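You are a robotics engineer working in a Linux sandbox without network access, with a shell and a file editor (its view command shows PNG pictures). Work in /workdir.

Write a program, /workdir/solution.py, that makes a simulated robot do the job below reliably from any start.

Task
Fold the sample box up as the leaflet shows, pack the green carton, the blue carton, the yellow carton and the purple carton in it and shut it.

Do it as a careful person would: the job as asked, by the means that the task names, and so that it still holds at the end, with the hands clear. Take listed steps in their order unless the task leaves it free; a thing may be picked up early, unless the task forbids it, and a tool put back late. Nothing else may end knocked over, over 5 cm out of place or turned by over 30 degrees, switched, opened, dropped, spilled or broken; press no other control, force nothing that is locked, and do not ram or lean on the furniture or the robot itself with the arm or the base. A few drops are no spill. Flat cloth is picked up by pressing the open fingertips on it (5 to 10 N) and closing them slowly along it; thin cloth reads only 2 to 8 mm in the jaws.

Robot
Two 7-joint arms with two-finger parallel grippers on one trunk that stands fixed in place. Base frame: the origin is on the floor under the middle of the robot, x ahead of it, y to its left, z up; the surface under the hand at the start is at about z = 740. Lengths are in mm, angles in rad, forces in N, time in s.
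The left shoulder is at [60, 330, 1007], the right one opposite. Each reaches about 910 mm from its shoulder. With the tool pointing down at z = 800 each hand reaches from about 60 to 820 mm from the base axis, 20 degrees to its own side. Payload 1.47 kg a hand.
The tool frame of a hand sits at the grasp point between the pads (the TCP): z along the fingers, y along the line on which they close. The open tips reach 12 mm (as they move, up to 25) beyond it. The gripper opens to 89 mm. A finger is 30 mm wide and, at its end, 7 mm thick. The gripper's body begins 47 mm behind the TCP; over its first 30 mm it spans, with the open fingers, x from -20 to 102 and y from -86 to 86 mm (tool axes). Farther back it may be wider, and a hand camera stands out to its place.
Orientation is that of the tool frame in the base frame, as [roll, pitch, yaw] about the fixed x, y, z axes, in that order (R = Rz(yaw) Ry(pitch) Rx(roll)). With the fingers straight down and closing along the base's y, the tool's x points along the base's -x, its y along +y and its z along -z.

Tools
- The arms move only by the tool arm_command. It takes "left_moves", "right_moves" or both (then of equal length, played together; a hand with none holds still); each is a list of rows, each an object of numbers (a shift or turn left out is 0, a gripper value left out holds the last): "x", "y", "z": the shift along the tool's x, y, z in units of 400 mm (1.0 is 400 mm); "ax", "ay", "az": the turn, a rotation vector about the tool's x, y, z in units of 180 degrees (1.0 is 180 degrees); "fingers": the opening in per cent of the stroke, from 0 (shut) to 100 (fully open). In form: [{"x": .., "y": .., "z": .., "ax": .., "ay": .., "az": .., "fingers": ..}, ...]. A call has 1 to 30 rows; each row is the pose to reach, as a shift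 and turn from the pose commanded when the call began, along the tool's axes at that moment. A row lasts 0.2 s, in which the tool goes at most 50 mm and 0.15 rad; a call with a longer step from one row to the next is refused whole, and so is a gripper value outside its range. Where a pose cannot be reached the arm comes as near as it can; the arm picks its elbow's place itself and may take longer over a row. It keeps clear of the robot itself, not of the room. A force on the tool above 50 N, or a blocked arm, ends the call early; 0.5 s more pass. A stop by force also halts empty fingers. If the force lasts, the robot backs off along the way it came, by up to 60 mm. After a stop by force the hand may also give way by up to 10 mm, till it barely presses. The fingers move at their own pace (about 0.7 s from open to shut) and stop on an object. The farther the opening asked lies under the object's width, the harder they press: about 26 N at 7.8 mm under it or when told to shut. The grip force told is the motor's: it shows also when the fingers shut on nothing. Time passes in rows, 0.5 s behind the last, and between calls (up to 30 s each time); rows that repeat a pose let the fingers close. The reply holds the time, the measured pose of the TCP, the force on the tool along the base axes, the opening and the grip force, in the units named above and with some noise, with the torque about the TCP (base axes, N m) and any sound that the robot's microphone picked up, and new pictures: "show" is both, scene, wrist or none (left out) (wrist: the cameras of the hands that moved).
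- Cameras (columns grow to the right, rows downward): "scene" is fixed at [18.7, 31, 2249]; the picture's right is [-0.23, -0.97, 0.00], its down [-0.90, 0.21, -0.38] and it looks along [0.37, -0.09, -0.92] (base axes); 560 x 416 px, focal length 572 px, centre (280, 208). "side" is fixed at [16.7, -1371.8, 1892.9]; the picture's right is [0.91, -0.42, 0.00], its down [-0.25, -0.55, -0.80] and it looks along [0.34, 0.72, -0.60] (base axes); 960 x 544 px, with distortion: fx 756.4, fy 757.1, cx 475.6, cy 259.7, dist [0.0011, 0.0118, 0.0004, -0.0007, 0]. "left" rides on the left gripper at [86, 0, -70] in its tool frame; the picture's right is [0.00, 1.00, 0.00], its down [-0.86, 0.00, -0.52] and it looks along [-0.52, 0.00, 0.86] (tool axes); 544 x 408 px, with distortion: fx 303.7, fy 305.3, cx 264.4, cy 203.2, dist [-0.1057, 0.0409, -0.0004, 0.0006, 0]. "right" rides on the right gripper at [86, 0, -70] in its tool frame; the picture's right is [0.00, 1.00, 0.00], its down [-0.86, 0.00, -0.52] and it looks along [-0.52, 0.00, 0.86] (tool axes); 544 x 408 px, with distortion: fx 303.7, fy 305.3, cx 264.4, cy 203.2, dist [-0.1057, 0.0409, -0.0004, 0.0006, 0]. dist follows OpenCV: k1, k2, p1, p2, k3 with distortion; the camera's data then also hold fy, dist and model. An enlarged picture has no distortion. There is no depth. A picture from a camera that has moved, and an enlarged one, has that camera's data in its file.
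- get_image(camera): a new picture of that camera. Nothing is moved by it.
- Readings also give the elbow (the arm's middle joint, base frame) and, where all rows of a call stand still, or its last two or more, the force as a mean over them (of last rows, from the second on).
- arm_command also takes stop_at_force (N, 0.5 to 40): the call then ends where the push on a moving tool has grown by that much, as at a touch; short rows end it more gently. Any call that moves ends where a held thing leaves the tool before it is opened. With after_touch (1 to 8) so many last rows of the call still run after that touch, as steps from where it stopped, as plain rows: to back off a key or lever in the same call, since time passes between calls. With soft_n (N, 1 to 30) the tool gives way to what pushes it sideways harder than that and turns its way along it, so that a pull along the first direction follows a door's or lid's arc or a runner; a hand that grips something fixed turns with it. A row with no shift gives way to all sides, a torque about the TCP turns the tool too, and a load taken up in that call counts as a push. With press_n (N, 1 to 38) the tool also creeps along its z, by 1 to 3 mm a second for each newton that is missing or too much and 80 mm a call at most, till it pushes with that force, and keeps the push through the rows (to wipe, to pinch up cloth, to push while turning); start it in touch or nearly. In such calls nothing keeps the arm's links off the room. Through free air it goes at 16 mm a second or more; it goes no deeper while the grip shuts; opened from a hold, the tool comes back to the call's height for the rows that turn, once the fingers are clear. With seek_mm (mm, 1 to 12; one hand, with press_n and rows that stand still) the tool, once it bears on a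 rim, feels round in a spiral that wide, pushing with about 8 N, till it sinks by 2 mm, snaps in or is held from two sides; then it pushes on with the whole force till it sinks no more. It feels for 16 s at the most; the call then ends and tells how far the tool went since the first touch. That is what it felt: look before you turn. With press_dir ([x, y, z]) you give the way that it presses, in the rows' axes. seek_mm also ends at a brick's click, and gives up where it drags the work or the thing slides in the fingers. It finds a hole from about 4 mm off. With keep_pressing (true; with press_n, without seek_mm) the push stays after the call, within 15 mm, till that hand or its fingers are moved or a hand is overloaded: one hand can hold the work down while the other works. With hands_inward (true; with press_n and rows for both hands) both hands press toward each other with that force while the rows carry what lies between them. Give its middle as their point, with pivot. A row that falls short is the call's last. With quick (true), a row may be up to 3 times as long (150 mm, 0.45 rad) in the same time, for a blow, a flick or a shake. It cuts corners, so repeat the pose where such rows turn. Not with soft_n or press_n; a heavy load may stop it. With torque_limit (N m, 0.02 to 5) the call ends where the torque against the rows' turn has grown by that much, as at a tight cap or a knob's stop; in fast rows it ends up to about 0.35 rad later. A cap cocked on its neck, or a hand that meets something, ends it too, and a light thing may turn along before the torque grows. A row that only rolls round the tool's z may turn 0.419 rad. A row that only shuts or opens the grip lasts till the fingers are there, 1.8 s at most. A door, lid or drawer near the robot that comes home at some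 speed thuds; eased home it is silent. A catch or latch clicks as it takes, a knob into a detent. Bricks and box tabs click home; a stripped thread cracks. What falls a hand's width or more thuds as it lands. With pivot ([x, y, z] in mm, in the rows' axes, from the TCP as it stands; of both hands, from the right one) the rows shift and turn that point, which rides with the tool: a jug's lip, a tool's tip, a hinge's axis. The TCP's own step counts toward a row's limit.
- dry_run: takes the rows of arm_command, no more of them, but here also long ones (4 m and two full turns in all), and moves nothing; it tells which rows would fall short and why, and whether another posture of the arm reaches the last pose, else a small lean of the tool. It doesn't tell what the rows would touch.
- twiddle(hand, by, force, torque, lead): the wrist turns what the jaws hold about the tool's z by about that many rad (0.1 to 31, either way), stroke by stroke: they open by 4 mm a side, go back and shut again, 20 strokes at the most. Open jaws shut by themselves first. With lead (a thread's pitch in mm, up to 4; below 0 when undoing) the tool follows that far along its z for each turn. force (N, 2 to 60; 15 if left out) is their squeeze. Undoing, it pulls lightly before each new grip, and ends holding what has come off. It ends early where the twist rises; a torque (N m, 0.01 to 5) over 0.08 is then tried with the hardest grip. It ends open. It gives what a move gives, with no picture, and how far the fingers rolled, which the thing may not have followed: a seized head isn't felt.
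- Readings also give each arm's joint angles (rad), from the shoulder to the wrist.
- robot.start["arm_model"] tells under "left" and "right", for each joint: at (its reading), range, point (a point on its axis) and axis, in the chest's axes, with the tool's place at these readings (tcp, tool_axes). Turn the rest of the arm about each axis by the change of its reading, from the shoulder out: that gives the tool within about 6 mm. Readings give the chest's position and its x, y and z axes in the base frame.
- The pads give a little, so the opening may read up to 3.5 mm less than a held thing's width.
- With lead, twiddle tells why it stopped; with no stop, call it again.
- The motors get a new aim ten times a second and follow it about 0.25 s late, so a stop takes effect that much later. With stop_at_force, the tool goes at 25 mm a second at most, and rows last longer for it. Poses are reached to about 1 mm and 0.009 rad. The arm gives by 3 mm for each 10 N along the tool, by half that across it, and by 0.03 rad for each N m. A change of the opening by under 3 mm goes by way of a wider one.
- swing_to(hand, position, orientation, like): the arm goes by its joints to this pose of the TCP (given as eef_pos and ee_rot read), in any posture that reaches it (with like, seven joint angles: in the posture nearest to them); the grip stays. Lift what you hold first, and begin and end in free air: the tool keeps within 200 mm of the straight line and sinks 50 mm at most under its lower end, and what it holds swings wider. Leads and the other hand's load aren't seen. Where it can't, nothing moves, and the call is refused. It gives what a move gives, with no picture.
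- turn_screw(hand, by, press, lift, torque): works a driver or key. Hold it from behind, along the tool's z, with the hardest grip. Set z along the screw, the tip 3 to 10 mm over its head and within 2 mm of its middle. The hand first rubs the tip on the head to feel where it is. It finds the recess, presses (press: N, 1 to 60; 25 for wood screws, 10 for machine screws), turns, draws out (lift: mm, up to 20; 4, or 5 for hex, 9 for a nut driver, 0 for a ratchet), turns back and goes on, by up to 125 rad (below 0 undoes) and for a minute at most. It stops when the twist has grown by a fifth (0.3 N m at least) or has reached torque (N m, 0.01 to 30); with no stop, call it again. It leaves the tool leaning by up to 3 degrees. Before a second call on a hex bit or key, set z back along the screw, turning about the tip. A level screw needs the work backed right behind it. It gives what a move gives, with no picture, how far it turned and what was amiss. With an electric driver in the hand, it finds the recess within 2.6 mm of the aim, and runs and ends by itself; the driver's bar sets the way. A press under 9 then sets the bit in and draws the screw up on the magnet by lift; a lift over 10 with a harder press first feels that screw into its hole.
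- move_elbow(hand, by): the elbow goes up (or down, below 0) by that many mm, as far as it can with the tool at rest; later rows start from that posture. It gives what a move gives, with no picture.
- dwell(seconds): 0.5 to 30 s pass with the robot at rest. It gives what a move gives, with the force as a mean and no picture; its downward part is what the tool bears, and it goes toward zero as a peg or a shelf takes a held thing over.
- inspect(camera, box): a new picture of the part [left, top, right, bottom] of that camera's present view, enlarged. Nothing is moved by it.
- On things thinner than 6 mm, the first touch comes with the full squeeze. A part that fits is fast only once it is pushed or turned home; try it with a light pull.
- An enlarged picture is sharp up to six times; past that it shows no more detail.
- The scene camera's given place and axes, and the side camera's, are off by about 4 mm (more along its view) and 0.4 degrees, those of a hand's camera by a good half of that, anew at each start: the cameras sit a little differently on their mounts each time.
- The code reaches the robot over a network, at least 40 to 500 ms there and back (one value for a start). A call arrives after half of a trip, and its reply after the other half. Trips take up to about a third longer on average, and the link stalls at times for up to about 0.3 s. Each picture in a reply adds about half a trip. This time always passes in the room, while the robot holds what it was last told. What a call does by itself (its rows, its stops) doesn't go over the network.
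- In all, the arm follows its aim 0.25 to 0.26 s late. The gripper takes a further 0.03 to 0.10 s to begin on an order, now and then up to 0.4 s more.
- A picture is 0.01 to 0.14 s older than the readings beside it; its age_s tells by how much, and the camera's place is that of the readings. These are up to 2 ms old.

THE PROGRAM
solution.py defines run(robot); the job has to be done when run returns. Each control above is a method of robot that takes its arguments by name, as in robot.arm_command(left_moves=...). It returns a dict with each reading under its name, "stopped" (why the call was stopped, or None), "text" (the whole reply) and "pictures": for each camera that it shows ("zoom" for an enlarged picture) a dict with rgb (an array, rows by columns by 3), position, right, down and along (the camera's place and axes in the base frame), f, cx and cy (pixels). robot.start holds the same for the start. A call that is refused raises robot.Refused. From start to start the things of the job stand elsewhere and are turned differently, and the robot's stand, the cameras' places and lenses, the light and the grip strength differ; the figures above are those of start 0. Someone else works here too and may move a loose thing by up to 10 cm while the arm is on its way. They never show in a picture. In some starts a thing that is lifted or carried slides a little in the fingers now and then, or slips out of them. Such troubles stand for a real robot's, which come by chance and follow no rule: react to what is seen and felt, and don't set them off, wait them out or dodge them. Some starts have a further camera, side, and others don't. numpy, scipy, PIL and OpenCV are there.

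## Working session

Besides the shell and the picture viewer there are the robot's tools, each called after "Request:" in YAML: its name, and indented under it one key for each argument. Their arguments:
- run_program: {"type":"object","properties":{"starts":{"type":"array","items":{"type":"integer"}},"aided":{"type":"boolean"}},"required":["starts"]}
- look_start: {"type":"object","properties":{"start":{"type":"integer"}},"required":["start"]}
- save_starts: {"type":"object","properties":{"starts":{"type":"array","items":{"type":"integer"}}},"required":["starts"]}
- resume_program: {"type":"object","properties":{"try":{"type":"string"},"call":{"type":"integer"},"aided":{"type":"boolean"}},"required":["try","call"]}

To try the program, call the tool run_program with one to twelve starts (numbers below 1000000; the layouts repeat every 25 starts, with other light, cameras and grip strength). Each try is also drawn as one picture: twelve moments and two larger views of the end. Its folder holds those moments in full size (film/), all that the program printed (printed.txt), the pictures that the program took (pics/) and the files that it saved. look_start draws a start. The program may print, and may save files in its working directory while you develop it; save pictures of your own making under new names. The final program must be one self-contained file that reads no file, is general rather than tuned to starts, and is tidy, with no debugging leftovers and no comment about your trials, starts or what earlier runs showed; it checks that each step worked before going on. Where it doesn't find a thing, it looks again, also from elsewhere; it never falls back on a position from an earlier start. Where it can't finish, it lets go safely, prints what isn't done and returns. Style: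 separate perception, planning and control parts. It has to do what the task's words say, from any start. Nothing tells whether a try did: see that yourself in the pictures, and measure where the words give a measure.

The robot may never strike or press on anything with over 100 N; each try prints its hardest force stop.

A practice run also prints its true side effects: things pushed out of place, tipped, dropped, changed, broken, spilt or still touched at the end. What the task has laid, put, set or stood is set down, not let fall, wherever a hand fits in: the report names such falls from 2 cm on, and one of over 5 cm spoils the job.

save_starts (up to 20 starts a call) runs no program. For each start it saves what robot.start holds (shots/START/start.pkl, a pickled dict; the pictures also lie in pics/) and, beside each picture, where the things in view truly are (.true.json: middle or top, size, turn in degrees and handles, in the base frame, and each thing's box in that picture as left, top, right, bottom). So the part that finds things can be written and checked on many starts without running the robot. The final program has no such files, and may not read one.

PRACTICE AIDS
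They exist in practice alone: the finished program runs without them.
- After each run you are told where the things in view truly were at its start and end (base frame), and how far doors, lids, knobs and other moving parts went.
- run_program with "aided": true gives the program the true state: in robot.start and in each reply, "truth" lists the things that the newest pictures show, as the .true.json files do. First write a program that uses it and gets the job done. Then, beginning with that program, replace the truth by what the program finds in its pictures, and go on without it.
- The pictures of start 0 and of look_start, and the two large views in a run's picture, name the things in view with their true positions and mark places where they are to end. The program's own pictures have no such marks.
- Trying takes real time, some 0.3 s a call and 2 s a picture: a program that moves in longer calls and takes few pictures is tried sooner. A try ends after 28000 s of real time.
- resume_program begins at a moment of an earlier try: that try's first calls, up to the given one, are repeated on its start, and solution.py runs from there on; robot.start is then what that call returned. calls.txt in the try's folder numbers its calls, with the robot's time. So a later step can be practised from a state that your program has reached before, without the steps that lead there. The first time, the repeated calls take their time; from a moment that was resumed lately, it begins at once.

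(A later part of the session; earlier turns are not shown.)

```bash
cd /workdir && cat dev/p6_job.py; cat dev/hooks.py; cat dev/b.sh dev/lg.sh dev/rx.py dev/lib.py
```

```text
# =============================================================================
# The job
# =============================================================================

SURVEYS = [[(430, 170, 17), (660, 170, 32)], [(340, 260, 12), (560, 280, 25)], [(520, 130, 20), (730, 240, 35)]]
LID_PARTS = ("lid", "flap", "left wing", "right wing")
FRONT_LOCKED = {"front": 89, "top": 92, "inner": 86}
FRONT_STATES = [FRONT_LOCKED] + [{"front": a, "top": 0.8 * a, "inner": b} for b in (2, 60) for a in range(70, -1, -10)]
LID_STATES = [{"back": a, "lid": b} for a, b in ((87, 92), (85, 75), (75, 70), (62, 58), (52, 50), (45, 38), (38, 28), (28, 28),
                                                 (20, 27), (14, 26), (12, 20), (10, 15), (6, 10), (3, 5), (0, 0))]
LID_LOOSE = {"back": 6, "lid": 8}


class Job:
    """What is known of the scene, and the steps. A step returns whether it is seen to be done."""

    def __init__(self, robot):
        self.hands = Folder(robot)
        self.mounts = {hand: np.zeros(6) for hand in HANDS}
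        self.overview, self.bench, self.box, self.lost = [], None, None, False
        self.folds, self.cartons, self.packed = {}, {}, []

    def steps(self):
        return [("find the box and the cartons", self.take_stock),
                ("lay the blank out at the front of the bench", self.lay_out),
                *[(f"fold the {h} side up", partial(self.fold_side, h)) for h in HANDS[::-1]],
                *[(f"fold the {h} ears in", partial(self.fold_ears, h)) for h in HANDS],
                ("roll the front wall into its slots", self.fold_front),
                ("fold the back wall up", self.fold_back),
                ("fold the flap", self.fold_flap),
                *[(f"fold the {h} wing", partial(self.fold_wing, h)) for h in HANDS[::-1]],
                *[(f"pack the {name} carton", partial(self.pack, list(SLOTS)[:i + 1])) for i, name in enumerate(SLOTS)],
                ("shut the lid", self.shut)]

    def attempt(self, step, tries=5):
        reason = "it was not seen to work"
        for count in range(tries):
            try:
                if self.lost:
                    self.find_box_again(count)
                if step(count):
                    return
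            except Setback as setback:
                reason = str(setback)
                self.hands.back_off()
        raise Trouble(reason)

    # ---- looking ----

    def picture(self, hand):
        reply = self.hands.take(self.hands.robot.get_image(camera=hand))
        return View(hand, reply["pictures"][hand], self.mounts[hand], self.hands.solids(hand))

    def survey(self, count):
        views = []
        for x, y, tilt in SURVEYS[count % len(SURVEYS)]:
            self.hands.travel({h: gaze((x, -SIGN[h] * y, TABLE_Z), 520, tilt) for h in HANDS}, 175)
            views += [self.picture(hand) for hand in HANDS]
        return views

    def locate_box(self, views, yaws):
        frame = search_box(views, self.folds, yaws)
        seen = frame and BoxSighting(views, frame, self.folds, self.lid_slack())
        if not (seen and seen.sure):
            raise Setback("the box was not found")
        self.box, self.folds, self.lost = seen.frame, seen.folds, False

    def find_box_again(self, count):
        self.hands.retire(*HANDS)
        views = self.survey(count - 1)
        for name in set(SLOTS) - set(self.packed):
            self.cartons[name] = find_carton(views, name, self.bench) or self.cartons[name]
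        self.locate_box(views, self.box.yaw + np.arange(-90, 91, 3))

    def find_carton_again(self, name):
        views = []
        for count in range(len(SURVEYS)):
            views += self.survey(count)
            found = find_carton(views, name, self.bench)
            if found:
                return found
        raise Trouble(f"the {name} carton was not found")

    def sight(self, hand, states=({},), loose=None, parts=PANELS, ahead=47, roll=15):
        """Look at the box with one hand and bring its frame and folds up to date. Returns the picture."""
        if OTHER[hand] not in self.hands.holds and not self.hands.load:
            self.hands.retire(OTHER[hand])
        target, views = self.box.to_base((0, ahead, 0)), []
        tilt = np.interp(target[0], (350, 550), (10, 22))
        for pose in (gaze(target, 360, tilt, SIGN[hand] * roll), gaze(target, 420, tilt + 10, SIGN[hand] * (roll + 8))):
            self.hands.travel({hand: pose}, self.clearance())
            views.append(self.picture(hand))
            folds = likeliest_folds(views, self.box, [{**self.folds, **state} for state in states])
            seen = BoxSighting(views, self.box, folds, loose or {}, parts)
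            if seen.sure:
                self.box, self.folds = seen.frame, seen.folds
                return views[-1]
        self.lost = True
        raise Setback("the box is not where it was")

    def glance(self, hand, *cartons):
        """Make sure, from wherever the hand is, that the box hasn't been moved."""
        if not box_shows(self.picture(hand), self.box, self.folds, [*cartons, *self.other_cartons(None)]):
            self.lost = True
            raise Setback("the box is not where it was")

    def lid_slack(self):
        return LID_LOOSE if self.folds.get("back") else {}

    def clearance(self):
        return max(90, np.vstack(list(self.box_solids()))[:, 2].max() - TABLE_Z + 25)

    def box_solids(self):
        return box_solids(self.box, self.folds).values()

    def other_cartons(self, name):
        return [carton_solid(slot_frame(self.box, other) if other in self.packed else frame)
                for other, frame in self.cartons.items() if other != name]

    def standing_panels(self):
        return [solid for solid in self.box_solids() if solid[:, 2].max() > TABLE_Z + 7]

    # ---- getting ready ----

    def take_stock(self, count):
        for hand in HANDS * 2 if count == 0 else ():
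            ready = Pose((380, -330 * SIGN[hand], 1100), leaning(-X, 17, X))
            if abs(heading(hand, self.hands.pose(hand))) > 30 or np.linalg.norm(self.hands.pose(hand).p - ready.p) > 20:
                self.hands.swing(hand, ready)
        self.overview = self.overview[-4:] + self.survey(count)
        self.bench = Bench(self.overview)
        self.locate_box(self.overview, range(-180, 180, 3))
        self.cartons = {name: find_carton(self.overview, name, self.bench) for name in SLOTS}
        if None in self.cartons.values():
            return False
        self.bench.account_for([*self.box_solids(), *self.other_cartons(None)])
        return True

    def lay_out(self, count):
        self.align()
        views = []
        for hand in HANDS:
            self.hands.retire(OTHER[hand])
            s, target = SIGN[hand], self.box.to_base(MIDDLE)
            for distance, tilt, roll, turn in ((420, 17, 0, 0), (370, 5, 0, 80), (310, 8, 20, -45)):
                self.hands.travel({hand: gaze(target, distance + 20 * count, tilt, s * roll, s * turn)})
                views.append(self.picture(hand))
        mounts = calibrate_cameras(views, self.box)
        if not mounts:
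            self.sight("right")
            return False
        self.mounts = mounts
        self.box = BoxSighting(views, self.box, {}, {}).frame
        return True

    def askew(self):
        """Whether the box lies too far from where it is worked on."""
        goal = work_frame(self.bench)
        slack = (25, 25, 10) if self.folds.get("front", 0) > 80 else (6.5, 25, 4)
        return (np.abs((self.box.x - goal.x - 1.5, self.box.y - goal.y, wrap(self.box.yaw - goal.yaw))) > slack).any()

    def slides_to(self, goal):
        if not self.askew():
            return []
        if self.folds.get("front", 0) > 80:
            return [Tow(self.box, goal)]
        return plan_drags(self.box, goal, self.bench, WALL_EDGES if self.folds.get("right side", 0) > 60 else FLAT_EDGES)

    def align(self):
        """Slide the box to where it is worked on, unless it is there; cartons in the way are put aside."""
        goal = work_frame(self.bench)
        for _ in range(8):
            slides = self.slides_to(goal)
            zone = working_zone(self.bench, goal, [solid for slide in slides for solid in slide.swept(self.folds)])
            in_the_way = [name for name, frame in self.cartons.items() if name not in self.packed
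                          and (self.bench.plan.footprint([carton_solid(frame)]) & zone).any()]
            for name in in_the_way:
                self.park(name, zone)
            if not slides:
                return
            if not in_the_way:
                self.hands.retire(*HANDS)
                self.lost = True
                (self.hands.tow if isinstance(slides[0], Tow) else self.hands.slide)(slides[0], self.clearance())
                self.box, self.lost = slides[0].frames[-1], False
            self.sight("left" if self.box.y > goal.y + 1 else "right", loose=self.lid_slack())
        raise Trouble("the box could not be brought to the front of the bench")

    # ---- folding ----

    def hold_floor(self, hand, at, axes, force, **how):
        """Hold the floor down with one hand, and see with the other where the box has come to lie."""
        self.align()
        if not self.hands.holds_at(hand, at):
            self.hands.retire(OTHER[hand])
            self.hands.hold(hand, Hold(self.box, at, axes), force, self.clearance())
            self.sight(OTHER[hand], **how)

    def hold_tray(self, hand, y):
        self.hold_floor(hand, (35 * SIGN[hand], y), leaning(SIGN[hand] * X, 22, Y), 24)

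    def hold_lid(self, hand, force):
        at = (52 * SIGN[hand], 137)
        if self.hands.holds_at(hand, at):
            self.hands.bear(hand, force)
        else:
            axes = leaning(SIGN[hand] * X, 12, SIGN[hand] * X)
            self.hands.hold(hand, Hold(self.box, at, axes), force, self.clearance())
        self.folds.update(back=0, lid=0)

    def fold_up(self, hand, panel, hinge, length, radius, angle):
        out, flat = SIGN[hand] * X, self.folds.get(panel, 0) < 25
        if flat:
            self.hands.pry(hand, self.box, hinge, out, length, Y)
        self.hands.fold_over(hand, self.box, hinge, out, radius, Y, angle, 6, not flat)

    def fold_side(self, hand, count):
        side, ears = f"{hand} side", [f"{hand} back ear", f"{hand} front ear"]
        self.hold_tray(OTHER[hand], 0)
        self.fold_up(hand, side, (106.5 * SIGN[hand], 0), 35.1, 29, 176)
        states = [{side: a, **dict.fromkeys(ears, -42 if a > 60 else 0)} for a in range(94, -1, -6)]
        self.sight(hand, states, {side: 5, **dict.fromkeys(ears, 15)})
        return self.folds[side] > 86

    def fold_ears(self, hand, count):
        ears = {f"{hand} back ear": 1, f"{hand} front ear": -1}
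        self.hold_tray(OTHER[hand], 0 if hand == "left" else 20)
        for ear, end in ears.items():
            if self.folds[ear] < 75:
                self.hands.fold_ear(hand, self.box, end)
        states = [dict(zip(ears, angles)) for angles in itertools.product((91, 30, 0, -42), repeat=2)]
        self.sight(hand, states, {f"{hand} side": 4})
        return all(self.folds[ear] > 75 for ear in ears)

    def fold_front(self, count):
        hands = self.hands
        self.hold_tray("left", 20)
        hands.bear("left", 35)
        if self.folds.get("front", 0) < 30:
            hands.raise_front(self.box)
            self.sight("right", FRONT_STATES[1:], {"front": 8, "top": 15})
            if self.folds["front"] < 30:
                return False
        if hands.roll_front(self.box, self.folds["inner"] > 30):
            hands.seat_front(self.box)
        self.sight("right", FRONT_STATES, {"front": 5})
        return self.folds["front"] > 80

    def fold_back(self, count):
        hands, lid = self.hands, {"states": LID_STATES[4:], "loose": LID_LOOSE}
        self.hold_floor("left", (-30, -22), leaning(-X, 12, -X), 30, **lid)
        if lid_edge(self.folds)[1] < 60:
            hands.pry_lid(self.box)
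            self.sight("right", **lid)
            if lid_edge(self.folds)[1] < 60:
                return False
        if not hands.raise_back(self.box, lid_edge(self.folds)):
            hands.move({"right": hands.aim["right"].opened(60)})
            hands.move({"right": hands.aim["right"].at_least(190)})
            self.sight("right", **lid)
            return False
        self.hold_lid("left", 14)
        hands.crease_flap(self.box)
        self.folds["flap"] = 52
        return True

    def sight_lid(self, hand, panel, angles):
        self.sight(hand, [{panel: a} for a in angles], {panel: 6}, LID_PARTS, 140, 12)

    def fold_flap(self, count):
        self.hold_lid("left", 31)
        if count:
            self.hands.fold_over("right", self.box, (35, 202.1), Y, 22, X, 118 + 10 * count, 1, True)
        self.sight_lid("right", "flap", range(92, 0, -8))
        return self.folds["flap"] > 35

    def fold_wing(self, hand, count):
        wing = f"{hand} wing"
        ready = self.hands.holds_at(OTHER[hand], (-52 * SIGN[hand], 137))
        self.hold_lid(OTHER[hand], 31)
        if not ready:
            self.hands.release(hand)
            self.sight_lid(hand, wing, [self.folds.get(wing, 0)])
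        self.fold_up(hand, wing, (102 * SIGN[hand], 155), 27, 22, 178)
        self.sight_lid(hand, wing, range(96, -1, -6))
        return self.folds[wing] > 86

    def let_lid_rise(self):
        self.hands.retire(*HANDS)
        self.sight("right", LID_STATES[4:-1], LID_LOOSE)

    # ---- packing ----

    def floor_under(self, carton):
        return CARD * (np.abs(self.box.from_base(carton.origin))[:2] < (105, 57)).all()

    def take_up(self, name, plan):
        """Hover over a carton, see how it lies now and pick it up. plan(carton) gives the grip and
        the place to take it to, and these are returned."""
        for _ in range(4):
            carton = self.cartons[name]
            grip, place = plan(carton)
            self.hands.retire(OTHER[grip.hand])
            self.hands.travel({grip.hand: grip.pose(carton, 80, 18)}, self.clearance())
            view = self.picture(grip.hand)
            seen = (carton_shows(view, name, carton) and fit_carton([view], carton)) or find_carton([view], name, self.bench)
            near = seen and math.hypot(seen.x - carton.x, seen.y - carton.y) < 12 and abs(wrap(seen.yaw - carton.yaw, 180)) < 12
            seen = seen or self.find_carton_again(name)
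            self.cartons[name] = Frame(seen.x, seen.y, carton.yaw + wrap(seen.yaw - carton.yaw, 180))
            if near:
                self.hands.pick(grip, self.cartons[name], self.floor_under(seen))
                return grip, place
        raise Setback(f"the {name} carton is not where it was")

    def park(self, name, zone):
        grip, place = self.take_up(name, lambda carton: plan_parking(
            carton, self.other_cartons(name), self.standing_panels(), self.bench, zone))
        self.hands.carry(grip, place)
        if not self.hands.put(grip, place, 0, grip.gap):
            raise Setback("the place for a carton is not free")
        self.cartons[name] = place

    def packing_plan(self, name, carton):
        grips = carton_grips(carton, self.other_cartons(name) + self.standing_panels(), self.bench, (0, 180))
        return (grips[0], None) if grips else None

    def pack(self, names, count):
        """Put in whichever of these cartons is not yet in the box."""
        return all(name in self.packed or self.put_in(name) for name in names) and set(names) <= set(self.packed)

    def put_in(self, name):
        hands = self.hands
        if hands.holds or self.folds["back"] == 0:
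            self.let_lid_rise()
        if self.floor_under(self.cartons[name]):
            if self.in_its_place(name, "right"):
                return True
            self.cartons[name] = self.find_carton_again(name)
        if self.askew():
            self.align()
        if not self.packing_plan(name, self.cartons[name]):
            self.park(name, working_zone(self.bench, self.box, []))
        grip, _ = self.take_up(name, lambda carton: self.packing_plan(name, carton) or self.give_way(name))
        across = self.box.from_base(self.cartons[name].origin)[0]
        slot = slot_frame(self.box, name, grip)
        hands.carry(grip, Frame(*self.box.to_base((math.copysign(210, across), 0, 0))[:2], slot.yaw))
        if (across > 0) == (grip.hand == "right"):
            self.sight(OTHER[grip.hand], loose=LID_LOOSE)
            hands.retire(OTHER[grip.hand])
        slot = slot_frame(self.box, name, grip)
        hands.carry(grip, slot)
        self.glance(grip.hand, carton_solid(slot) + hands.CARRY_HEIGHT * Z)
        if not hands.put(grip, slot, CARD, 6):
            raise Setback(f"the {name} carton does not go into its place")
        self.cartons[name] = slot
        return self.in_its_place(name, grip.hand)

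    def in_its_place(self, name, hand):
        view = self.sight(hand, loose=LID_LOOSE, ahead=20, roll=8)
        self.packed = [n for n in self.packed + [name] if carton_shows(view, n, slot_frame(self.box, n))]
        return name in self.packed

    @staticmethod
    def give_way(name):
        raise Setback(f"the {name} carton can't be taken by its ends")

    def shut(self, count):
        if count:
            self.sight("right", LID_STATES, LID_LOOSE)
        if self.folds["back"] + self.folds["lid"] < 115:
            self.align()
        if count and self.folds["back"] + self.folds["lid"] < 75:
            for hand in HANDS[::-1]:
                self.fold_wing(hand, count)
            self.let_lid_rise()
        self.hands.retire(*HANDS)
        closer = Closer(self.hands, self.box, lid_edge(self.folds))
        closer.approach()
        self.glance("left")
        closer.swing_over()
        closer.back_up()
        closer.tuck()
        self.folds.update(LID_STATES[0])
        self.hands.retire("left")
        self.sight("right", LID_STATES, {"lid": 5, "back": 1}, ahead=10, roll=45)
        self.hands.retire(*HANDS)
        return self.folds["back"] + self.folds["lid"] > 174


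def run(robot):
    job = Job(robot)
    steps = job.steps()
    for index, (what, step) in enumerate(steps):
        try:
            job.attempt(step)
        except (Trouble, robot.Refused) as trouble:
            print(f"Could not {what}: {trouble}.")
            print("Not done: " + "; ".join(text for text, _ in steps[index:]) + ".")
            with contextlib.suppress(Trouble, robot.Refused):
                job.hands.back_off()
            return
    print("The box is folded, packed and shut.")


# ---- dev hooks ----
import sys, pickle, time, traceback
np.set_printoptions(precision=1, suppress=True, linewidth=220)
_LOG = open('log.txt', 'w', buffering=1); _REC = []; _S = {'n': 0, 'truth': {}, 'fresh': set(), 't': 0, 'job': None}
def log(*a): print('%4d %5.0f' % (_S['n'], _S['t']), *a, file=_LOG)
_TN = {'front': 'front wall', 'top': 'wall top', 'inner': 'inner wall', 'back': 'back wall', 'flap': 'lid flap', 'left wing': 'left lid wing', 'right wing': 'right lid wing'}
def _ab(k): return {'lid': 'lid', 'flap': 'fl', 'front': 'fw', 'top': 'wt', 'inner': 'iw', 'back': 'bw'}.get(k) or ''.join(w[0] for w in k.split())
def _tbox():
    T = _S['truth']
    if 'sample box' not in T: return None
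    t = T['sample box']; c = vec(*t['centre'][:2]); y0 = t['yaw']
    P = [((0, 0), c)] if 'sample box' in _S['fresh'] else []
    pts = (('left side', (-106.5, 0)), ('right side', (106.5, 0)), ('front wall', (0, -59)), ('back wall', (0, 59)))
    if t['tilt'] > 8: P = []; pts = (('lid', (0, 94.1)), ('lid flap', (0, 202.1)))
    P += [(p, vec(*T[k]['pivot'][:2])) for k, p in pts if k in _S['fresh']]
    if not P: return None
    f = lambda v: np.r_[np.concatenate([rot_z(v[2])[:2, :2] @ vec(p) + v[:2] - q for p, q in P]), v[2] - y0]
    return Frame(*least_squares(f, [c[0], c[1], y0]).x)
class _Proxy:
    def __init__(s, r): s.r = r; s.start = r.start; s.Refused = r.Refused
    def __getattr__(s, name):
        def call(**k):
            _S['n'] += 1
            st = [f.name for f in traceback.extract_stack()[:-1] if f.name not in ('move', '<lambda>', 'attempt', 'run', '_attempt', '_run', '<listcomp>', '<module>') and f.filename == __file_name__]
            try: r = getattr(s.r, name)(**k)
            except s.Refused as e: log('REFUSED', name, e); raise
            _S['t'] = r.get('time_s', _S['t'])
            if r.get('truth'):
                new = {t['name'].replace('sample box ', ''): t for t in r['truth']}; _S['truth'].update(new); _S['fresh'] = set(new)
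            j = _S['job']
            if name != 'get_image' and j:
                j.hands.reading.update(r); B = j.box or Frame(0, 0, 0); out = []
                for h in HANDS:
                    mv = h + '_moves' in k or k.get('hand') == h
                    if mv: out.append('%s tip %s F %s w %.1f q %s' % (h[0].upper(), B.from_base(j.hands.fingertip(h)), j.hands.force(h) @ B.R, j.hands.width(h), vec(*r[h + '_joint angles'])[[1, 2, 6]]))
                    elif h in j.hands.holds or np.linalg.norm(j.hands.force(h)) > 3: out.append('(%s F %s)' % (h[0], j.hands.force(h) @ B.R))
                log('  .', '/'.join(st[-2:]), name if name != 'arm_command' else '', ' '.join(out))
            for l in r['text'].split('\n'):
                if not l.startswith(('time_s', 'left_', 'right_', 'chest', 'left joints', 'right joints')) and 'times; it has' not in l and 'stops so far' not in l and l.strip() and l.strip() != 'taken': log('  !', l[:220])
            return r
        return call
__file_name__ = _Proxy.__init__.__code__.co_filename
_vi = View.__init__
def _view(s, camera, picture, mount, hidden):
    _vi(s, camera, picture, mount, hidden); s.n = _S['n']
    _REC.append(('view', s.n, camera, mount.copy(), [h.astype(np.float32) for h in hidden], {k: dict(_S['truth'][k]) for k in _S['fresh']}))
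View.__init__ = _view
_bs = BoxSighting.__init__
def _sight(s, views, frame, folds, loose, parts=PANELS):
    _bs(s, views, frame, folds, loose, parts); T = _tbox()
    err = '?' if T is None else vec(*T.from_base(s.frame.to_base((0, 47 if len(parts) > 5 else 150, 0)))[:2] - (0, 47 if len(parts) > 5 else 150), wrap(s.frame.yaw - T.yaw))
    a = []
    for k in PANELS:
        t = _S['truth'].get(_TN.get(k, k)) if _TN.get(k, k) in _S['fresh'] else None
        e = s.folds.get(k, 0)
        if k in loose or (t and 'now' in t and abs(t['now'] - e) > 4): a.append('%s=%.0f/%s' % (_ab(k), e, '%.0f' % t['now'] if t else '?'))
    log('SEE', 'ok' if s.sure else 'UNSURE', 'at %.0f %.0f %.1f' % (s.frame.x, s.frame.y, s.frame.yaw), 'moved', s.fit.values[:3], 'err', err, 'n %d sh %.2f st %.3f db %.2f' % (s.fit.support, s.fit.share, s.stray, s.fit.doubt[:2].max()), ' '.join(a))
    _REC.append(('box', [v.n for v in views], (frame.x, frame.y, frame.yaw), dict(folds), dict(loose), list(parts), T and (T.x, T.y, T.yaw)))
BoxSighting.__init__ = _sight
def _cerr(name, c):
    t = _S['truth'].get(name + ' carton')
    return None if not c else ('%.0f %.0f %.0f' % (c.x, c.y, c.yaw), t and vec(c.x - t['centre'][0], c.y - t['centre'][1], wrap(c.yaw - t['yaw'], 180)), t and (t['centre'][2], t['tilt']))
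_fc = find_carton
def find_carton(views, name, bench):
    c = _fc(views, name, bench); log('FIND', name, _cerr(name, c)); return c
_cs = carton_shows
def carton_shows(view, name, frame):
    r = _cs(view, name, frame); log('SHOWS', name, r, _cerr(name, frame)); _REC.append(('shows', view.n, name, (frame.x, frame.y, frame.yaw))); return r
_pk = Hands.pick
def _pick(s, grip, carton, floor):
    name = [n for n, c in _S['job'].cartons.items() if c is carton][0]; log('PICK', name, grip.hand, grip.span, _cerr(name, carton)); return _pk(s, grip, carton, floor)
Hands.pick = _pick
_af = Bench.account_for
def _acc(s, solids):
    _af(s, solids)
    if solids: log('BENCH front %.1f left %.0f right %.0f back %.0f' % (s.front, s.left, s.right, s.back))
Bench.account_for = _acc
_at = Job.attempt
def _attempt(s, step, tries=5):
    _S['job'] = s; name = getattr(step, 'func', step).__name__ + ' ' + ' '.join(a if isinstance(a, str) else a[-1] for a in getattr(step, 'args', ()))
    if name.strip() == STOP_AT: raise Trouble('dev stop')
    def wrapped(count):
        log('STEP', name, count); s.box and s.bench and None not in s.cartons.values() and _dump(s)
        if count: print('retry', name, count, 't', _S['t'])
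        try: r = step(count)
        except Trouble as e: log('SETBACK', e); print(' setback', e); raise
        if not r: log('NOT DONE', name)
        return r
    return _at(s, wrapped, min(tries, MAX_TRIES))
Job.attempt = _attempt
_run0 = run
def run(robot):
    try: _run0(_Proxy(robot))
    except Exception: log(traceback.format_exc()); print(traceback.format_exc()[-600:])
    finally: pickle.dump(_REC, open('rec.pkl', 'wb'))
import zlib, base64
def _dump(j):
    fr = lambda f: f and (f.x, f.y, f.yaw); b = j.bench
    d = dict(box=fr(j.box), folds=j.folds, cartons={k: fr(c) for k, c in j.cartons.items()}, packed=j.packed,
             holds={h: (fr(o.box), o.at, o.axes, o.load) for h, o in j.hands.holds.items()}, aim={h: (a.p, a.R, a.width) for h, a in j.hands.aim.items()},
             bench=b and {k: v for k, v in b.__dict__.items() if k != 'plan'})
    _REC.append(('state', _S['n'], base64.b64encode(zlib.compress(pickle.dumps(d))).decode()))
def _restore(j, blob):
    d = pickle.loads(zlib.decompress(base64.b64decode(blob))); j.box = Frame(*d['box']); j.folds = d['folds']; j.packed = d['packed']
    j.cartons = {k: Frame(*c) for k, c in d['cartons'].items()}
    for h, (b, at, axes, load) in d['holds'].items():
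        j.hands.holds[h] = Hold(Frame(*b), at, axes); j.hands.holds[h].load = load; j.hands.aim[h] = Pose(*d['aim'][h])
    j.bench = Bench.__new__(Bench); j.bench.__dict__.update(d['bench']); j.bench.plan = Plan((160, -700), (1000, 700), 2.0)
def angles(job, cams=('right',), keys=('front', 'top', 'inner')):
    for c in cams: job.hands.take(job.hands.robot.get_image(camera=c)); fresh = _S['fresh']
    T = _tbox(); log('ANG', ' '.join('%s=%s' % (_ab(k), '%.1f' % _S['truth'][_TN.get(k, k)]['now'] if _TN.get(k, k) in fresh else '?') for k in keys), T and 'box %.1f %.1f %.1f' % (T.x, T.y, T.yaw))
_bx = box_shows
def box_shows(view, frame, folds, cartons):
    mask = view.silhouette(box_solids(frame, folds).values()) > view.silhouette(cartons)
    log('GLANCE mat %.0f card %.0f ratio %.3f' % (view.mat[mask].sum(), view.card[mask].sum(), view.mat[mask].sum() / (1 + view.card[mask].sum())))
    _REC.append(('glance', view.n, (frame.x, frame.y, frame.yaw), dict(folds), cartons))
    return _bx(view, frame, folds, cartons)
# usage: b.sh [final | STOP_AT MAX_TRIES]
cd /workdir; cat dev/p[1-6]_*.py > solution.py
if [ "$1" != final ]; then cat dev/hooks.py >> solution.py; echo "STOP_AT='$1'; MAX_TRIES=${2:-3}" >> solution.py; fi
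python3 -m py_compile solution.py
# usage: lg.sh run 'from' 'to'   prints a part of the log, shortened
awk -v a="$2" -v b="${3:-zzzz}" '$0~a{p=1} p&&$0~b&&!($0~a){exit} p' /workdir/runs/$1/log.txt | sed 's/ q \[[^]]*\]//g; s/ n [0-9]* sh/ sh/; s/ st 0.0[0-9]* db.....//; s/; the commanded pose.*//; s/  */ /g; s/\[ /[/g' | cut -c1-${W:-190}
# rx.py run call code.py : solution.py = parts + hooks + state of that run at that call + experiment(job)
import sys,pickle,re,glob,os,base64,zlib,numpy as np
run,call,code=sys.argv[1],int(sys.argv[2]),open(sys.argv[3]).read()
os.system("sh /workdir/dev/b.sh '' 3")
rec=pickle.load(open(f'/workdir/runs/{run}/rec.pkl','rb'))
mounts={r[2]:r[3].tolist() for r in rec if r[0]=='view' and r[1]<=call+30}
st=[r[2] for r in rec if r[0]=='state' and r[1]<=call]
start=pickle.load(open('/workdir/shots/%d/start.pkl'%(int(run.split('start')[1])%25),'rb'))
am={k:(start[k] if isinstance(start[k],dict) else np.array(start[k]).tolist()) for k in ('arm_model','chest position','chest axes')}
s=open('/workdir/solution.py').read()+f'''
_AM={am!r}; _MOUNTS={mounts!r}; _STATE={(st[-1] if st else None)!r}
{code}
def run(robot):
    p=_Proxy(robot); p.start={{**_AM,**robot.start}}; _S['n']={call}
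    job=Job(p); _S['job']=job; job.mounts={{h:vec(*m) for h,m in _MOUNTS.items()}}
    if _STATE: _restore(job,_STATE)
    try: experiment(job,job.hands)
    except Exception: log(traceback.format_exc()); print(traceback.format_exc()[-600:])
    finally: pickle.dump(_REC, open('rec.pkl', 'wb'))
'''
open('/workdir/solution.py','w').write(s); compile(s,'s','exec')
import sys,json,glob,time,pickle
for f in sorted(glob.glob('/workdir/dev/p[1-6]_*.py')): exec(compile(open(f).read(),f,'exec'))
sys.path.insert(0,'/workdir/dev'); from util import load
np.set_printoptions(precision=1,suppress=True,linewidth=200)
def run_views(run):
    rec=pickle.load(open(f'/workdir/runs/{run}/rec.pkl','rb')); V={}; T={}
    fs=[f for f in sorted(glob.glob(f'/workdir/runs/{run}/pics/*.png')) if '/000_' not in f and ('left' in f[-10:] or 'right' in f[-10:])]
    for r in rec:
        if r[0]=='view':
            _,n,cam,mount,hidden,truth=r; V[n]=(fs[len(V)],cam,mount,hidden); T[n]=truth
    return rec,V,T
def mk(v): return View(v[1],load(v[0]),v[2],[h.astype(float) for h in v[3]])
```

```bash
cd /workdir && ls runs | tail -30; grep -n "def pry_lid" -A22 dev/old48/p5_control.py; grep -h GLANCE runs/049_*/log.txt | awk '{print $NF}' | sort -n | tr '\n' ' '
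```

```text
046_start5
046_start6
046_start7
046_start8
046_start9
047_start11
048_start1
048_start10
048_start11
048_start12
048_start14
048_start16
048_start17
048_start2
048_start20
048_start22
048_start5
048_start6
049_start10
049_start13
049_start15
049_start17
049_start18
049_start19
049_start22
049_start23
049_start24
049_start3
049_start7
049_start9
383:    def pry_lid(self, box):
384-        """Lift lid and back wall together by the far edge of the right wing."""
385-        out, camera, radius = rot_z(-12) @ Y, rot_z(-12) @ X, 133.8
386-
387-        def pad(x, y, z, lean=0):
388-            return box.tip((x, y, z), leaning(out, lean, camera), 50, out, -X)
389-
390-        def on_edge(angle, depth, dz):
391-            return pad(111 - 0.25 * max(depth, 0), 59 + radius * cosd(angle) - depth, radius * sind(angle) + dz,
392-                       6 * max(0, 1 - angle / 50))
393-
394-        self.travel({"right": on_edge(0, -9, 8)})
395-        depth = self.push_edge("right", box, lambda d: on_edge(0, d, -1.5), out, 9)
396-        self.move({"right": [on_edge(a, depth * (1 - a / 100), -18 * (a / 90) ** 2)
397-                             for a in (0, 1, 3, 6, 10, 15, 20, 26, 32, 38, 44, 50, 58, 66, 74, 82)]}, step=20, rest=2)
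398-        self.move({"right": [pad(110, 130, 95), pad(112, 160, 80), pad(185, 165, 85)]}, step=35)
399-
400-    def raise_back(self, box, edge):
401-        """Stand the lid up, draw the back wall upright by the flap, then lay the lid out flat with
402-        the flap held upright, which creases it. Returns whether the flap stayed between the fingers."""
403-        def pad(y, z, width, lean=0):
404-            return box.tip((70, y, z), leaning(-Y, lean, X), width, Y)
405-
0.000 0.000 0.000 0.000 0.000 0.000 0.000 0.000 0.001 0.001 0.001 0.002 0.002 0.002 0.002 0.002 0.002 0.003 0.003 0.003 0.003 0.003 0.003 0.005 0.005 0.005 0.007 0.019 
```

```bash
cd /workdir && W=200 sh dev/lg.sh 049_start17 'STEP pack yellow 0' | head -120
```

```text
 270 638 STEP pack yellow 0
 271 642 . take_up/retire L tip [-354.6 68. 188.9] F [0.1 -0.7 -0.3] w 89.1
 272 646 . take_up/travel R tip [296.4 241.8 92.5] F [-1.1 -0.7 -0.5] w 89.0
 273 646 SHOWS yellow True ('630 -330 90', array([0., -2., 0.]), (750.0, 0))
 273 646 PICK yellow right 70.0 ('630 -328 90', array([-0.2, -0.2, 0.3]), (750.0, 0))
 274 648 . pick/travel R tip [296.1 246.8 38.6] F [0.7 -0.3 -1.2] w 89.0
 275 650 . _pick/pick R tip [294.9 244.8 13.2] F [-1.1 0.5 -0.2] w 89.0
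 276 652 . _pick/pick R tip [294.9 244.9 7.1] F [0.5 0.4 0.5] w 70.2
 277 653 . _pick/pick R tip [295.6 243.9 53. ] F [0.5 -0.2 -0.2] w 70.2
 278 656 . carry/travel R tip [209.8 -0.6 52. ] F [-0.1 -0.3 -0.8] w 70.2
 279 659 . sight/travel L tip [-64.7 22. 246.5] F [-0.7 0.1 0.1] w 89.1
 280 659 SEE ok at 401 -20 -93.1 moved [-0.1 0.4 0. ] err [-0.9 0.7 -0.1] sh 0.89 bw=7/10 lid=17/? ls=96/90
 281 663 . put_in/retire L tip [-354.2 64.8 189.4] F [0.6 -0.6 -0.7] w 89.1
 282 665 . carry/travel R tip [47. 28.3 50.9] F [0.5 0.3 -0.6] w 61.8
 282 665 ! stopped in row 7 (right hand): the held thing left the tool
 282 665 SETBACK stopped in row 7 (right hand): the held thing left the tool
 283 666 . back_off L tip [-353.9 65. 190.2] F [1.2 -0.1 -0.5] w 89.1
 284 667 . back_off L tip [-353.9 65. 190.2] F [0.3 -0.6 -0.1] w 89.1
 285 668 . back_off R tip [47. 28.3 54.1] F [-0.6 -0. 0.3] w 74.3
 286 669 . back_off R tip [47.1 27.7 97.7] F [-0.1 0.2 -0.2] w 74.3
 287 672 . back_off/retire R tip [307.4 102.6 188.6] F [-0.4 -0. -0.2] w 88.8
 287 672 STEP pack yellow 1
 288 675 . take_up/travel R tip [295.8 245.4 93.2] F [0.4 0.1 0.5] w 88.8
 289 675 SHOWS yellow False ('630 -328 90', array([224.8, -164.2, -86.7]), (750.0, 0))
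 289 675 FIND yellow None
 290 680 . survey/travel L tip [-189.8 5.9 413.4] F [0.3 0.1 0.4] w 89.1 R tip [148.6 22.9 415.6] F [-0. 0.7 0.2] w 88.8
 293 683 . survey/travel L tip [-198.1 129.5 398.7] F [0.2 -0.9 0.2] w 89.1 R tip [142.4 147.3 398.2] F [-0.2 -0.1 -0.9] w 88.8
 295 683 FIND yellow ('404 -165 180', array([-1. , -0.7, 2.6]), (750.0, 0))
 296 687 . take_up/retire L tip [-353.9 66. 188.6] F [0.2 0.6 -0.9] w 89.1
 297 689 . take_up/travel R tip [145.7 10.6 91.8] F [-0.2 0.3 0.2] w 88.8
 298 689 SHOWS yellow True ('404 -165 180', array([-1. , -0.7, 2.6]), (750.0, 0))
 298 689 PICK yellow right 70.0 ('404 -163 177', array([-0.6, 1.2, -0.4]), (750.0, 0))
 299 692 . pick/travel R tip [142.3 10.9 36.9] F [-0.5 0.6 0.1] w 88.8
 300 694 . _pick/pick R tip [142.1 11.1 13.5] F [-0.2 0.8 0.6] w 88.8
 301 699 . _pick/pick R tip [142.3 10.8 8. ] F [0.6 -0.4 0.5] w 72.9
 302 701 . _pick/pick R tip [143.2 10.7 51.4] F [-0.2 0.2 -3.5] w 72.9
 303 702 . carry/travel R tip [210.7 -0.5 51.8] F [0.1 -0.4 -3. ] w 72.9
 304 705 . sight/travel L tip [-64.9 19.6 246.1] F [1.2 0.9 -0.3] w 89.1 (r F [0.1 -0.1 -3.7])
 305 705 SEE UNSURE at 401 -20 -93.1 moved [0. 0. 0.] err [-69.7 11.5 -0.1] sh 0.00 st 0.433 db 15.00 bw=7/11 lid=17/14 ls=96/90
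 306 707 . sight/travel L tip [-118.1 -28.6 282. ] F [-0.5 0.7 0.4] w 89.1
 307 707 SEE UNSURE at 382 -19 -93.8 moved [-19.4 1.3 -0.7] err [-69.4 -8.1 -0.7] sh 0.08 st 0.456 db 14.96 bw=7/11 lid=16/14
 307 707 SETBACK the box is not where it was
 308 709 . back_off R tip [210.9 -0.4 51.8] F [-0.8 0.2 -3.5] w 72.9
 309 711 . carry/travel R tip [142.1 10.3 53.6] F [0.3 0.7 -3.4] w 72.9
 310 715 . back_off/put R tip [141. 12.4 8.7] F [0.2 -1.5 -0.5] w 72.9
 310 715 ! stopped in row 12 (right hand): the force on the tool changed by as much as was asked
 311 716 . back_off/put R tip [141.1 12.4 14. ] F [-0.3 -0.8 0.4] w 88.1
 312 717 . back_off/put R tip [141. 12.1 61.9] F [-0.5 -0.1 -0.7] w 88.1
 313 718 . back_off L tip [-118.1 -28.6 282.2] F [0.6 0.5 -1.3] w 89.1
 314 719 . back_off L tip [-118. -28.6 282.2] F [0.6 0.5 0.2] w 89.1
 315 719 . back_off R tip [141.1 12.1 61.5] F [0.7 -0.9 0.2] w 88.1
 316 721 . back_off R tip [140.4 12.5 101.8] F [-0.1 -0. 0.2] w 88.1
 317 724 . back_off/retire L tip [-355.2 67.9 188.7] F [-0.1 0.1 0.6] w 89.1 R tip [305.9 102.7 189.1] F [0.4 -0.4 0.1] w 88.1
 318 726 . survey/travel L tip [-277.6 -51.3 416.5] F [0.8 0.4 -0.8] w 89.1 R tip [240.8 -23.1 412.8] F [0.9 0.4 0.3] w 88.1
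 321 729 . survey/travel L tip [-302.7 71.1 407.7] F [0. -0.7 -0.8] w 89.1 R tip [257.1 100.9 409.4] F [-0.8 0.6 -0.1] w 88.1
 323 729 FIND purple ('699 50 181', array([0.9, 0.2, 0.8]), (750.0, 0))
 323 729 FIND yellow None
 323 729 SEE ok at 403 -19 -93.2 moved [3. 1. -0.2] err [-0.3 -0. -0. ] sh 0.91 bw=6/? lid=18/? ls=96/90 lw=96/102
 323 729 STEP pack yellow 2
 324 734 . take_up/retire L tip [-354.1 62.8 185.8] F [0.5 0.3 0.5] w 89.1
 325 737 . take_up/travel R tip [142.5 9.1 93.4] F [0.1 0. 1.1] w 88.1
 326 737 SHOWS yellow True ('404 -163 177', array([-2.6, 0.2, -0.4]), (750.0, 0))
 326 737 PICK yellow right 70.0 ('406 -162 177', array([-0.8, 0.9, -0.2]), (750.0, 0))
 327 740 . pick/travel R tip [142.3 11.3 36.4] F [-0.2 0.9 0.6] w 88.1
 328 741 . _pick/pick R tip [143.5 10.7 13.1] F [-0.7 -0.6 0.2] w 88.1
 329 747 . _pick/pick R tip [143.4 10.8 8.3] F [-2.5 0.4 2.6] w 72.8
 330 748 . _pick/pick R tip [143.4 10. 52.4] F [-0.3 0.4 -3.6] w 72.8
 331 750 . carry/travel R tip [211.6 0.1 52.1] F [-0.2 0.7 -4.2] w 72.8
 332 753 . sight/travel L tip [-65.6 20.3 246.6] F [0.8 -0.1 -0.4] w 89.1
 333 753 SEE UNSURE at 403 -19 -93.2 moved [0. 0. 0.] err [-70.3 11.1 0. ] sh 0.00 st 0.436 db 15.00 bw=6/11 lid=18/14 ls=96/90
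 334 755 . sight/travel L tip [-116.6 -29.8 283.4] F [0.6 -0.1 -0.2] w 89.1 (r F [0.5 -0.2 -3.5])
 335 755 SEE UNSURE at 384 -18 -94.0 moved [-18.7 1.3 -0.7] err [-69.6 -7.7 -0.7] sh 0.08 st 0.457 db 14.96 bw=7/11 lid=17/14
 335 755 SETBACK the box is not where it was
 336 757 . back_off R tip [211. 0.2 52.2] F [-0.1 -0.1 -2.9] w 72.8
 337 759 . carry/travel R tip [141.8 10.8 55. ] F [-0.3 0.5 -4.5] w 72.8
 338 762 . back_off/put R tip [142.2 10.8 8.7] F [0.4 -0.3 1. ] w 72.8
 338 762 ! stopped in row 12 (right hand): the force on the tool changed by as much as was asked
 339 763 . back_off/put R tip [142.3 10.8 13.9] F [-0.4 0.9 -1. ] w 87.9
 340 764 . back_off/put R tip [142.2 11.1 61.7] F [1.5 -0.5 -0.3] w 87.9
 341 765 . back_off L tip [-116.2 -29.5 283.5] F [0.7 -0.4 -0.6] w 89.1
 342 766 . back_off L tip [-116.2 -29.5 283.5] F [-0.4 -0. 0.1] w 89.1
 343 767 . back_off R tip [141.9 10.9 62.1] F [0.8 0.1 0.8] w 87.9
 344 768 . back_off R tip [142.7 11.3 101.8] F [0.5 0.2 -0.3] w 87.9
 345 772 . back_off/retire L tip [-352.5 62.3 184.7] F [0.2 0.8 0.1] w 89.1 R tip [304.1 99.2 189.3] F [0.4 -1.1 0.1] w 87.9
 346 776 . survey/travel L tip [-155.3 75.4 412.9] F [-0.3 -0.1 0.6] w 89.1 R tip [108.3 87.7 412.9] F [-0.7 -0.1 -0.5] w 87.9
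 349 778 . survey/travel L tip [-267. 171.3 389.5] F [-0.9 0. 0.2] w 89.1 R tip [209.5 202.2 387.9] F [0.2 0. -0.4] w 87.9
 351 778 FIND purple ('698 50 0', array([0.4, 0.1, 0.4]), (750.0, 0))
 351 778 FIND yellow ('406 -163 179', array([-0.9, -0.5, 2.2]), (750.0, 0))
 351 778 SEE ok at 402 -20 -92.9 moved [10.3 0.5 0.3] err [-0.2 0.6 0.1] sh 0.90 bw=7/? lid=17/14 ls=96/90 lw=96/102
 351 778 STEP pack yellow 3
 352 784 . take_up/retire L tip [-353.4 66.2 189.2] F [0.3 -0.6 0. ] w 89.1
 353 787 . take_up/travel R tip [143.4 8.6 94.6] F [0.6 0.4 0.3] w 87.9
 354 787 SHOWS yellow True ('406 -163 179', array([-0.9, -0.5, 2.2]), (750.0, 0))
 354 787 PICK yellow right 70.0 ('406 -162 177', array([-1. , 0.8, 0.1]), (750.0, 0))
 355 789 . pick/travel R tip [142.4 11.6 35.6] F [-0.2 0.1 -0.3] w 87.9
 356 791 . _pick/pick R tip [141.3 10.8 14.4] F [-0.3 -0.1 0.4] w 87.9
 357 797 . _pick/pick R tip [141.4 10.8 9.5] F [0.7 -0.2 0.6] w 72.9
 358 798 . _pick/pick R tip [143.2 10. 53.8] F [0.2 0.4 -4. ] w 72.9
 359 800 . carry/travel R tip [208.5 -0. 53.7] F [0.5 0.2 -2.8] w 72.9
 360 802 . sight/travel L tip [-64. 22. 245.8] F [-0.3 -0. 0. ] w 89.1 (r F [0.1 -0.4 -3.1])
 361 802 SEE UNSURE at 402 -20 -92.9 moved [0. 0. 0.] err [-67.3 10.6 0.3] sh 0.00 st 0.417 db 15.00 bw=7/11 lid=17/15 ls=96/90
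 362 804 . sight/travel L tip [-115.1 -29.2 283. ] F [-0.3 -0.7 -0.8] w 89.1 (r F [-0.5 -0.8 -4.1])
 363 804 SEE UNSURE at 383 -18 -93.7 moved [-19. 1.2 -0.8] err [-66.7 -8.3 -0.7] sh 0.08 st 0.441 db 14.97 bw=8/11 lid=16/15
 363 804 SETBACK the box is not where it was
 364 806 . back_off R tip [208.2 -0. 53.7] F [0.4 0.5 -3.5] w 72.9
 365 808 . carry/travel R tip [143.1 9.7 53.9] F [-0.7 -0.1 -2.9] w 72.9
 366 811 . back_off/put R tip [140.5 12.2 10.1] F [-0.3 0.8 0.3] w 72.9
 366 811 ! stopped in row 12 (right hand): the force on the tool changed by as much as was asked
 367 812 . back_off/put R tip [140.5 12.2 15.3] F [1. 0.1 -0.5] w 87.9
 368 814 . back_off/put R tip [140.4 12. 61.5] F [0.4 0.5 0.3] w 87.9
 369 814 . back_off L tip [-114.8 -29.2 283. ] F [0.3 -0.2 -0.6] w 89.1
 370 815 . back_off L tip [-114.9 -29.1 283. ] F [-0.8 0.2 -0.4] w 89.1
 371 816 . back_off R tip [140.3 12.2 61.4] F [0. 0. 0.] w 87.9
 372 818 . back_off R tip [140.4 11.5 101. ] F [-0.4 -0.9 -0.3] w 87.9
 373 821 . back_off/retire L tip [-351.2 67.1 188.2] F [-0.5 -0.4 0.4] w 89.1 R tip [307.1 98. 187.5] F [0.9 -0.1 0.8] w 87.9
 374 821 . back_off L tip [-350.8 67.2 188.4] F [0.1 0. 0.7] w 89.1
 375 822 . back_off L tip [-350.8 67.2 188.4] F [-0.7 -0.9 0.2] w 89.1
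 376 823 . back_off R tip [307.8 97.7 187.3] F [-0.1 -0. -0.4] w 87.9
 377 824 . back_off R tip [307.8 97.7 187.3] F [1.1 -0.8 0.8] w 87.9
```

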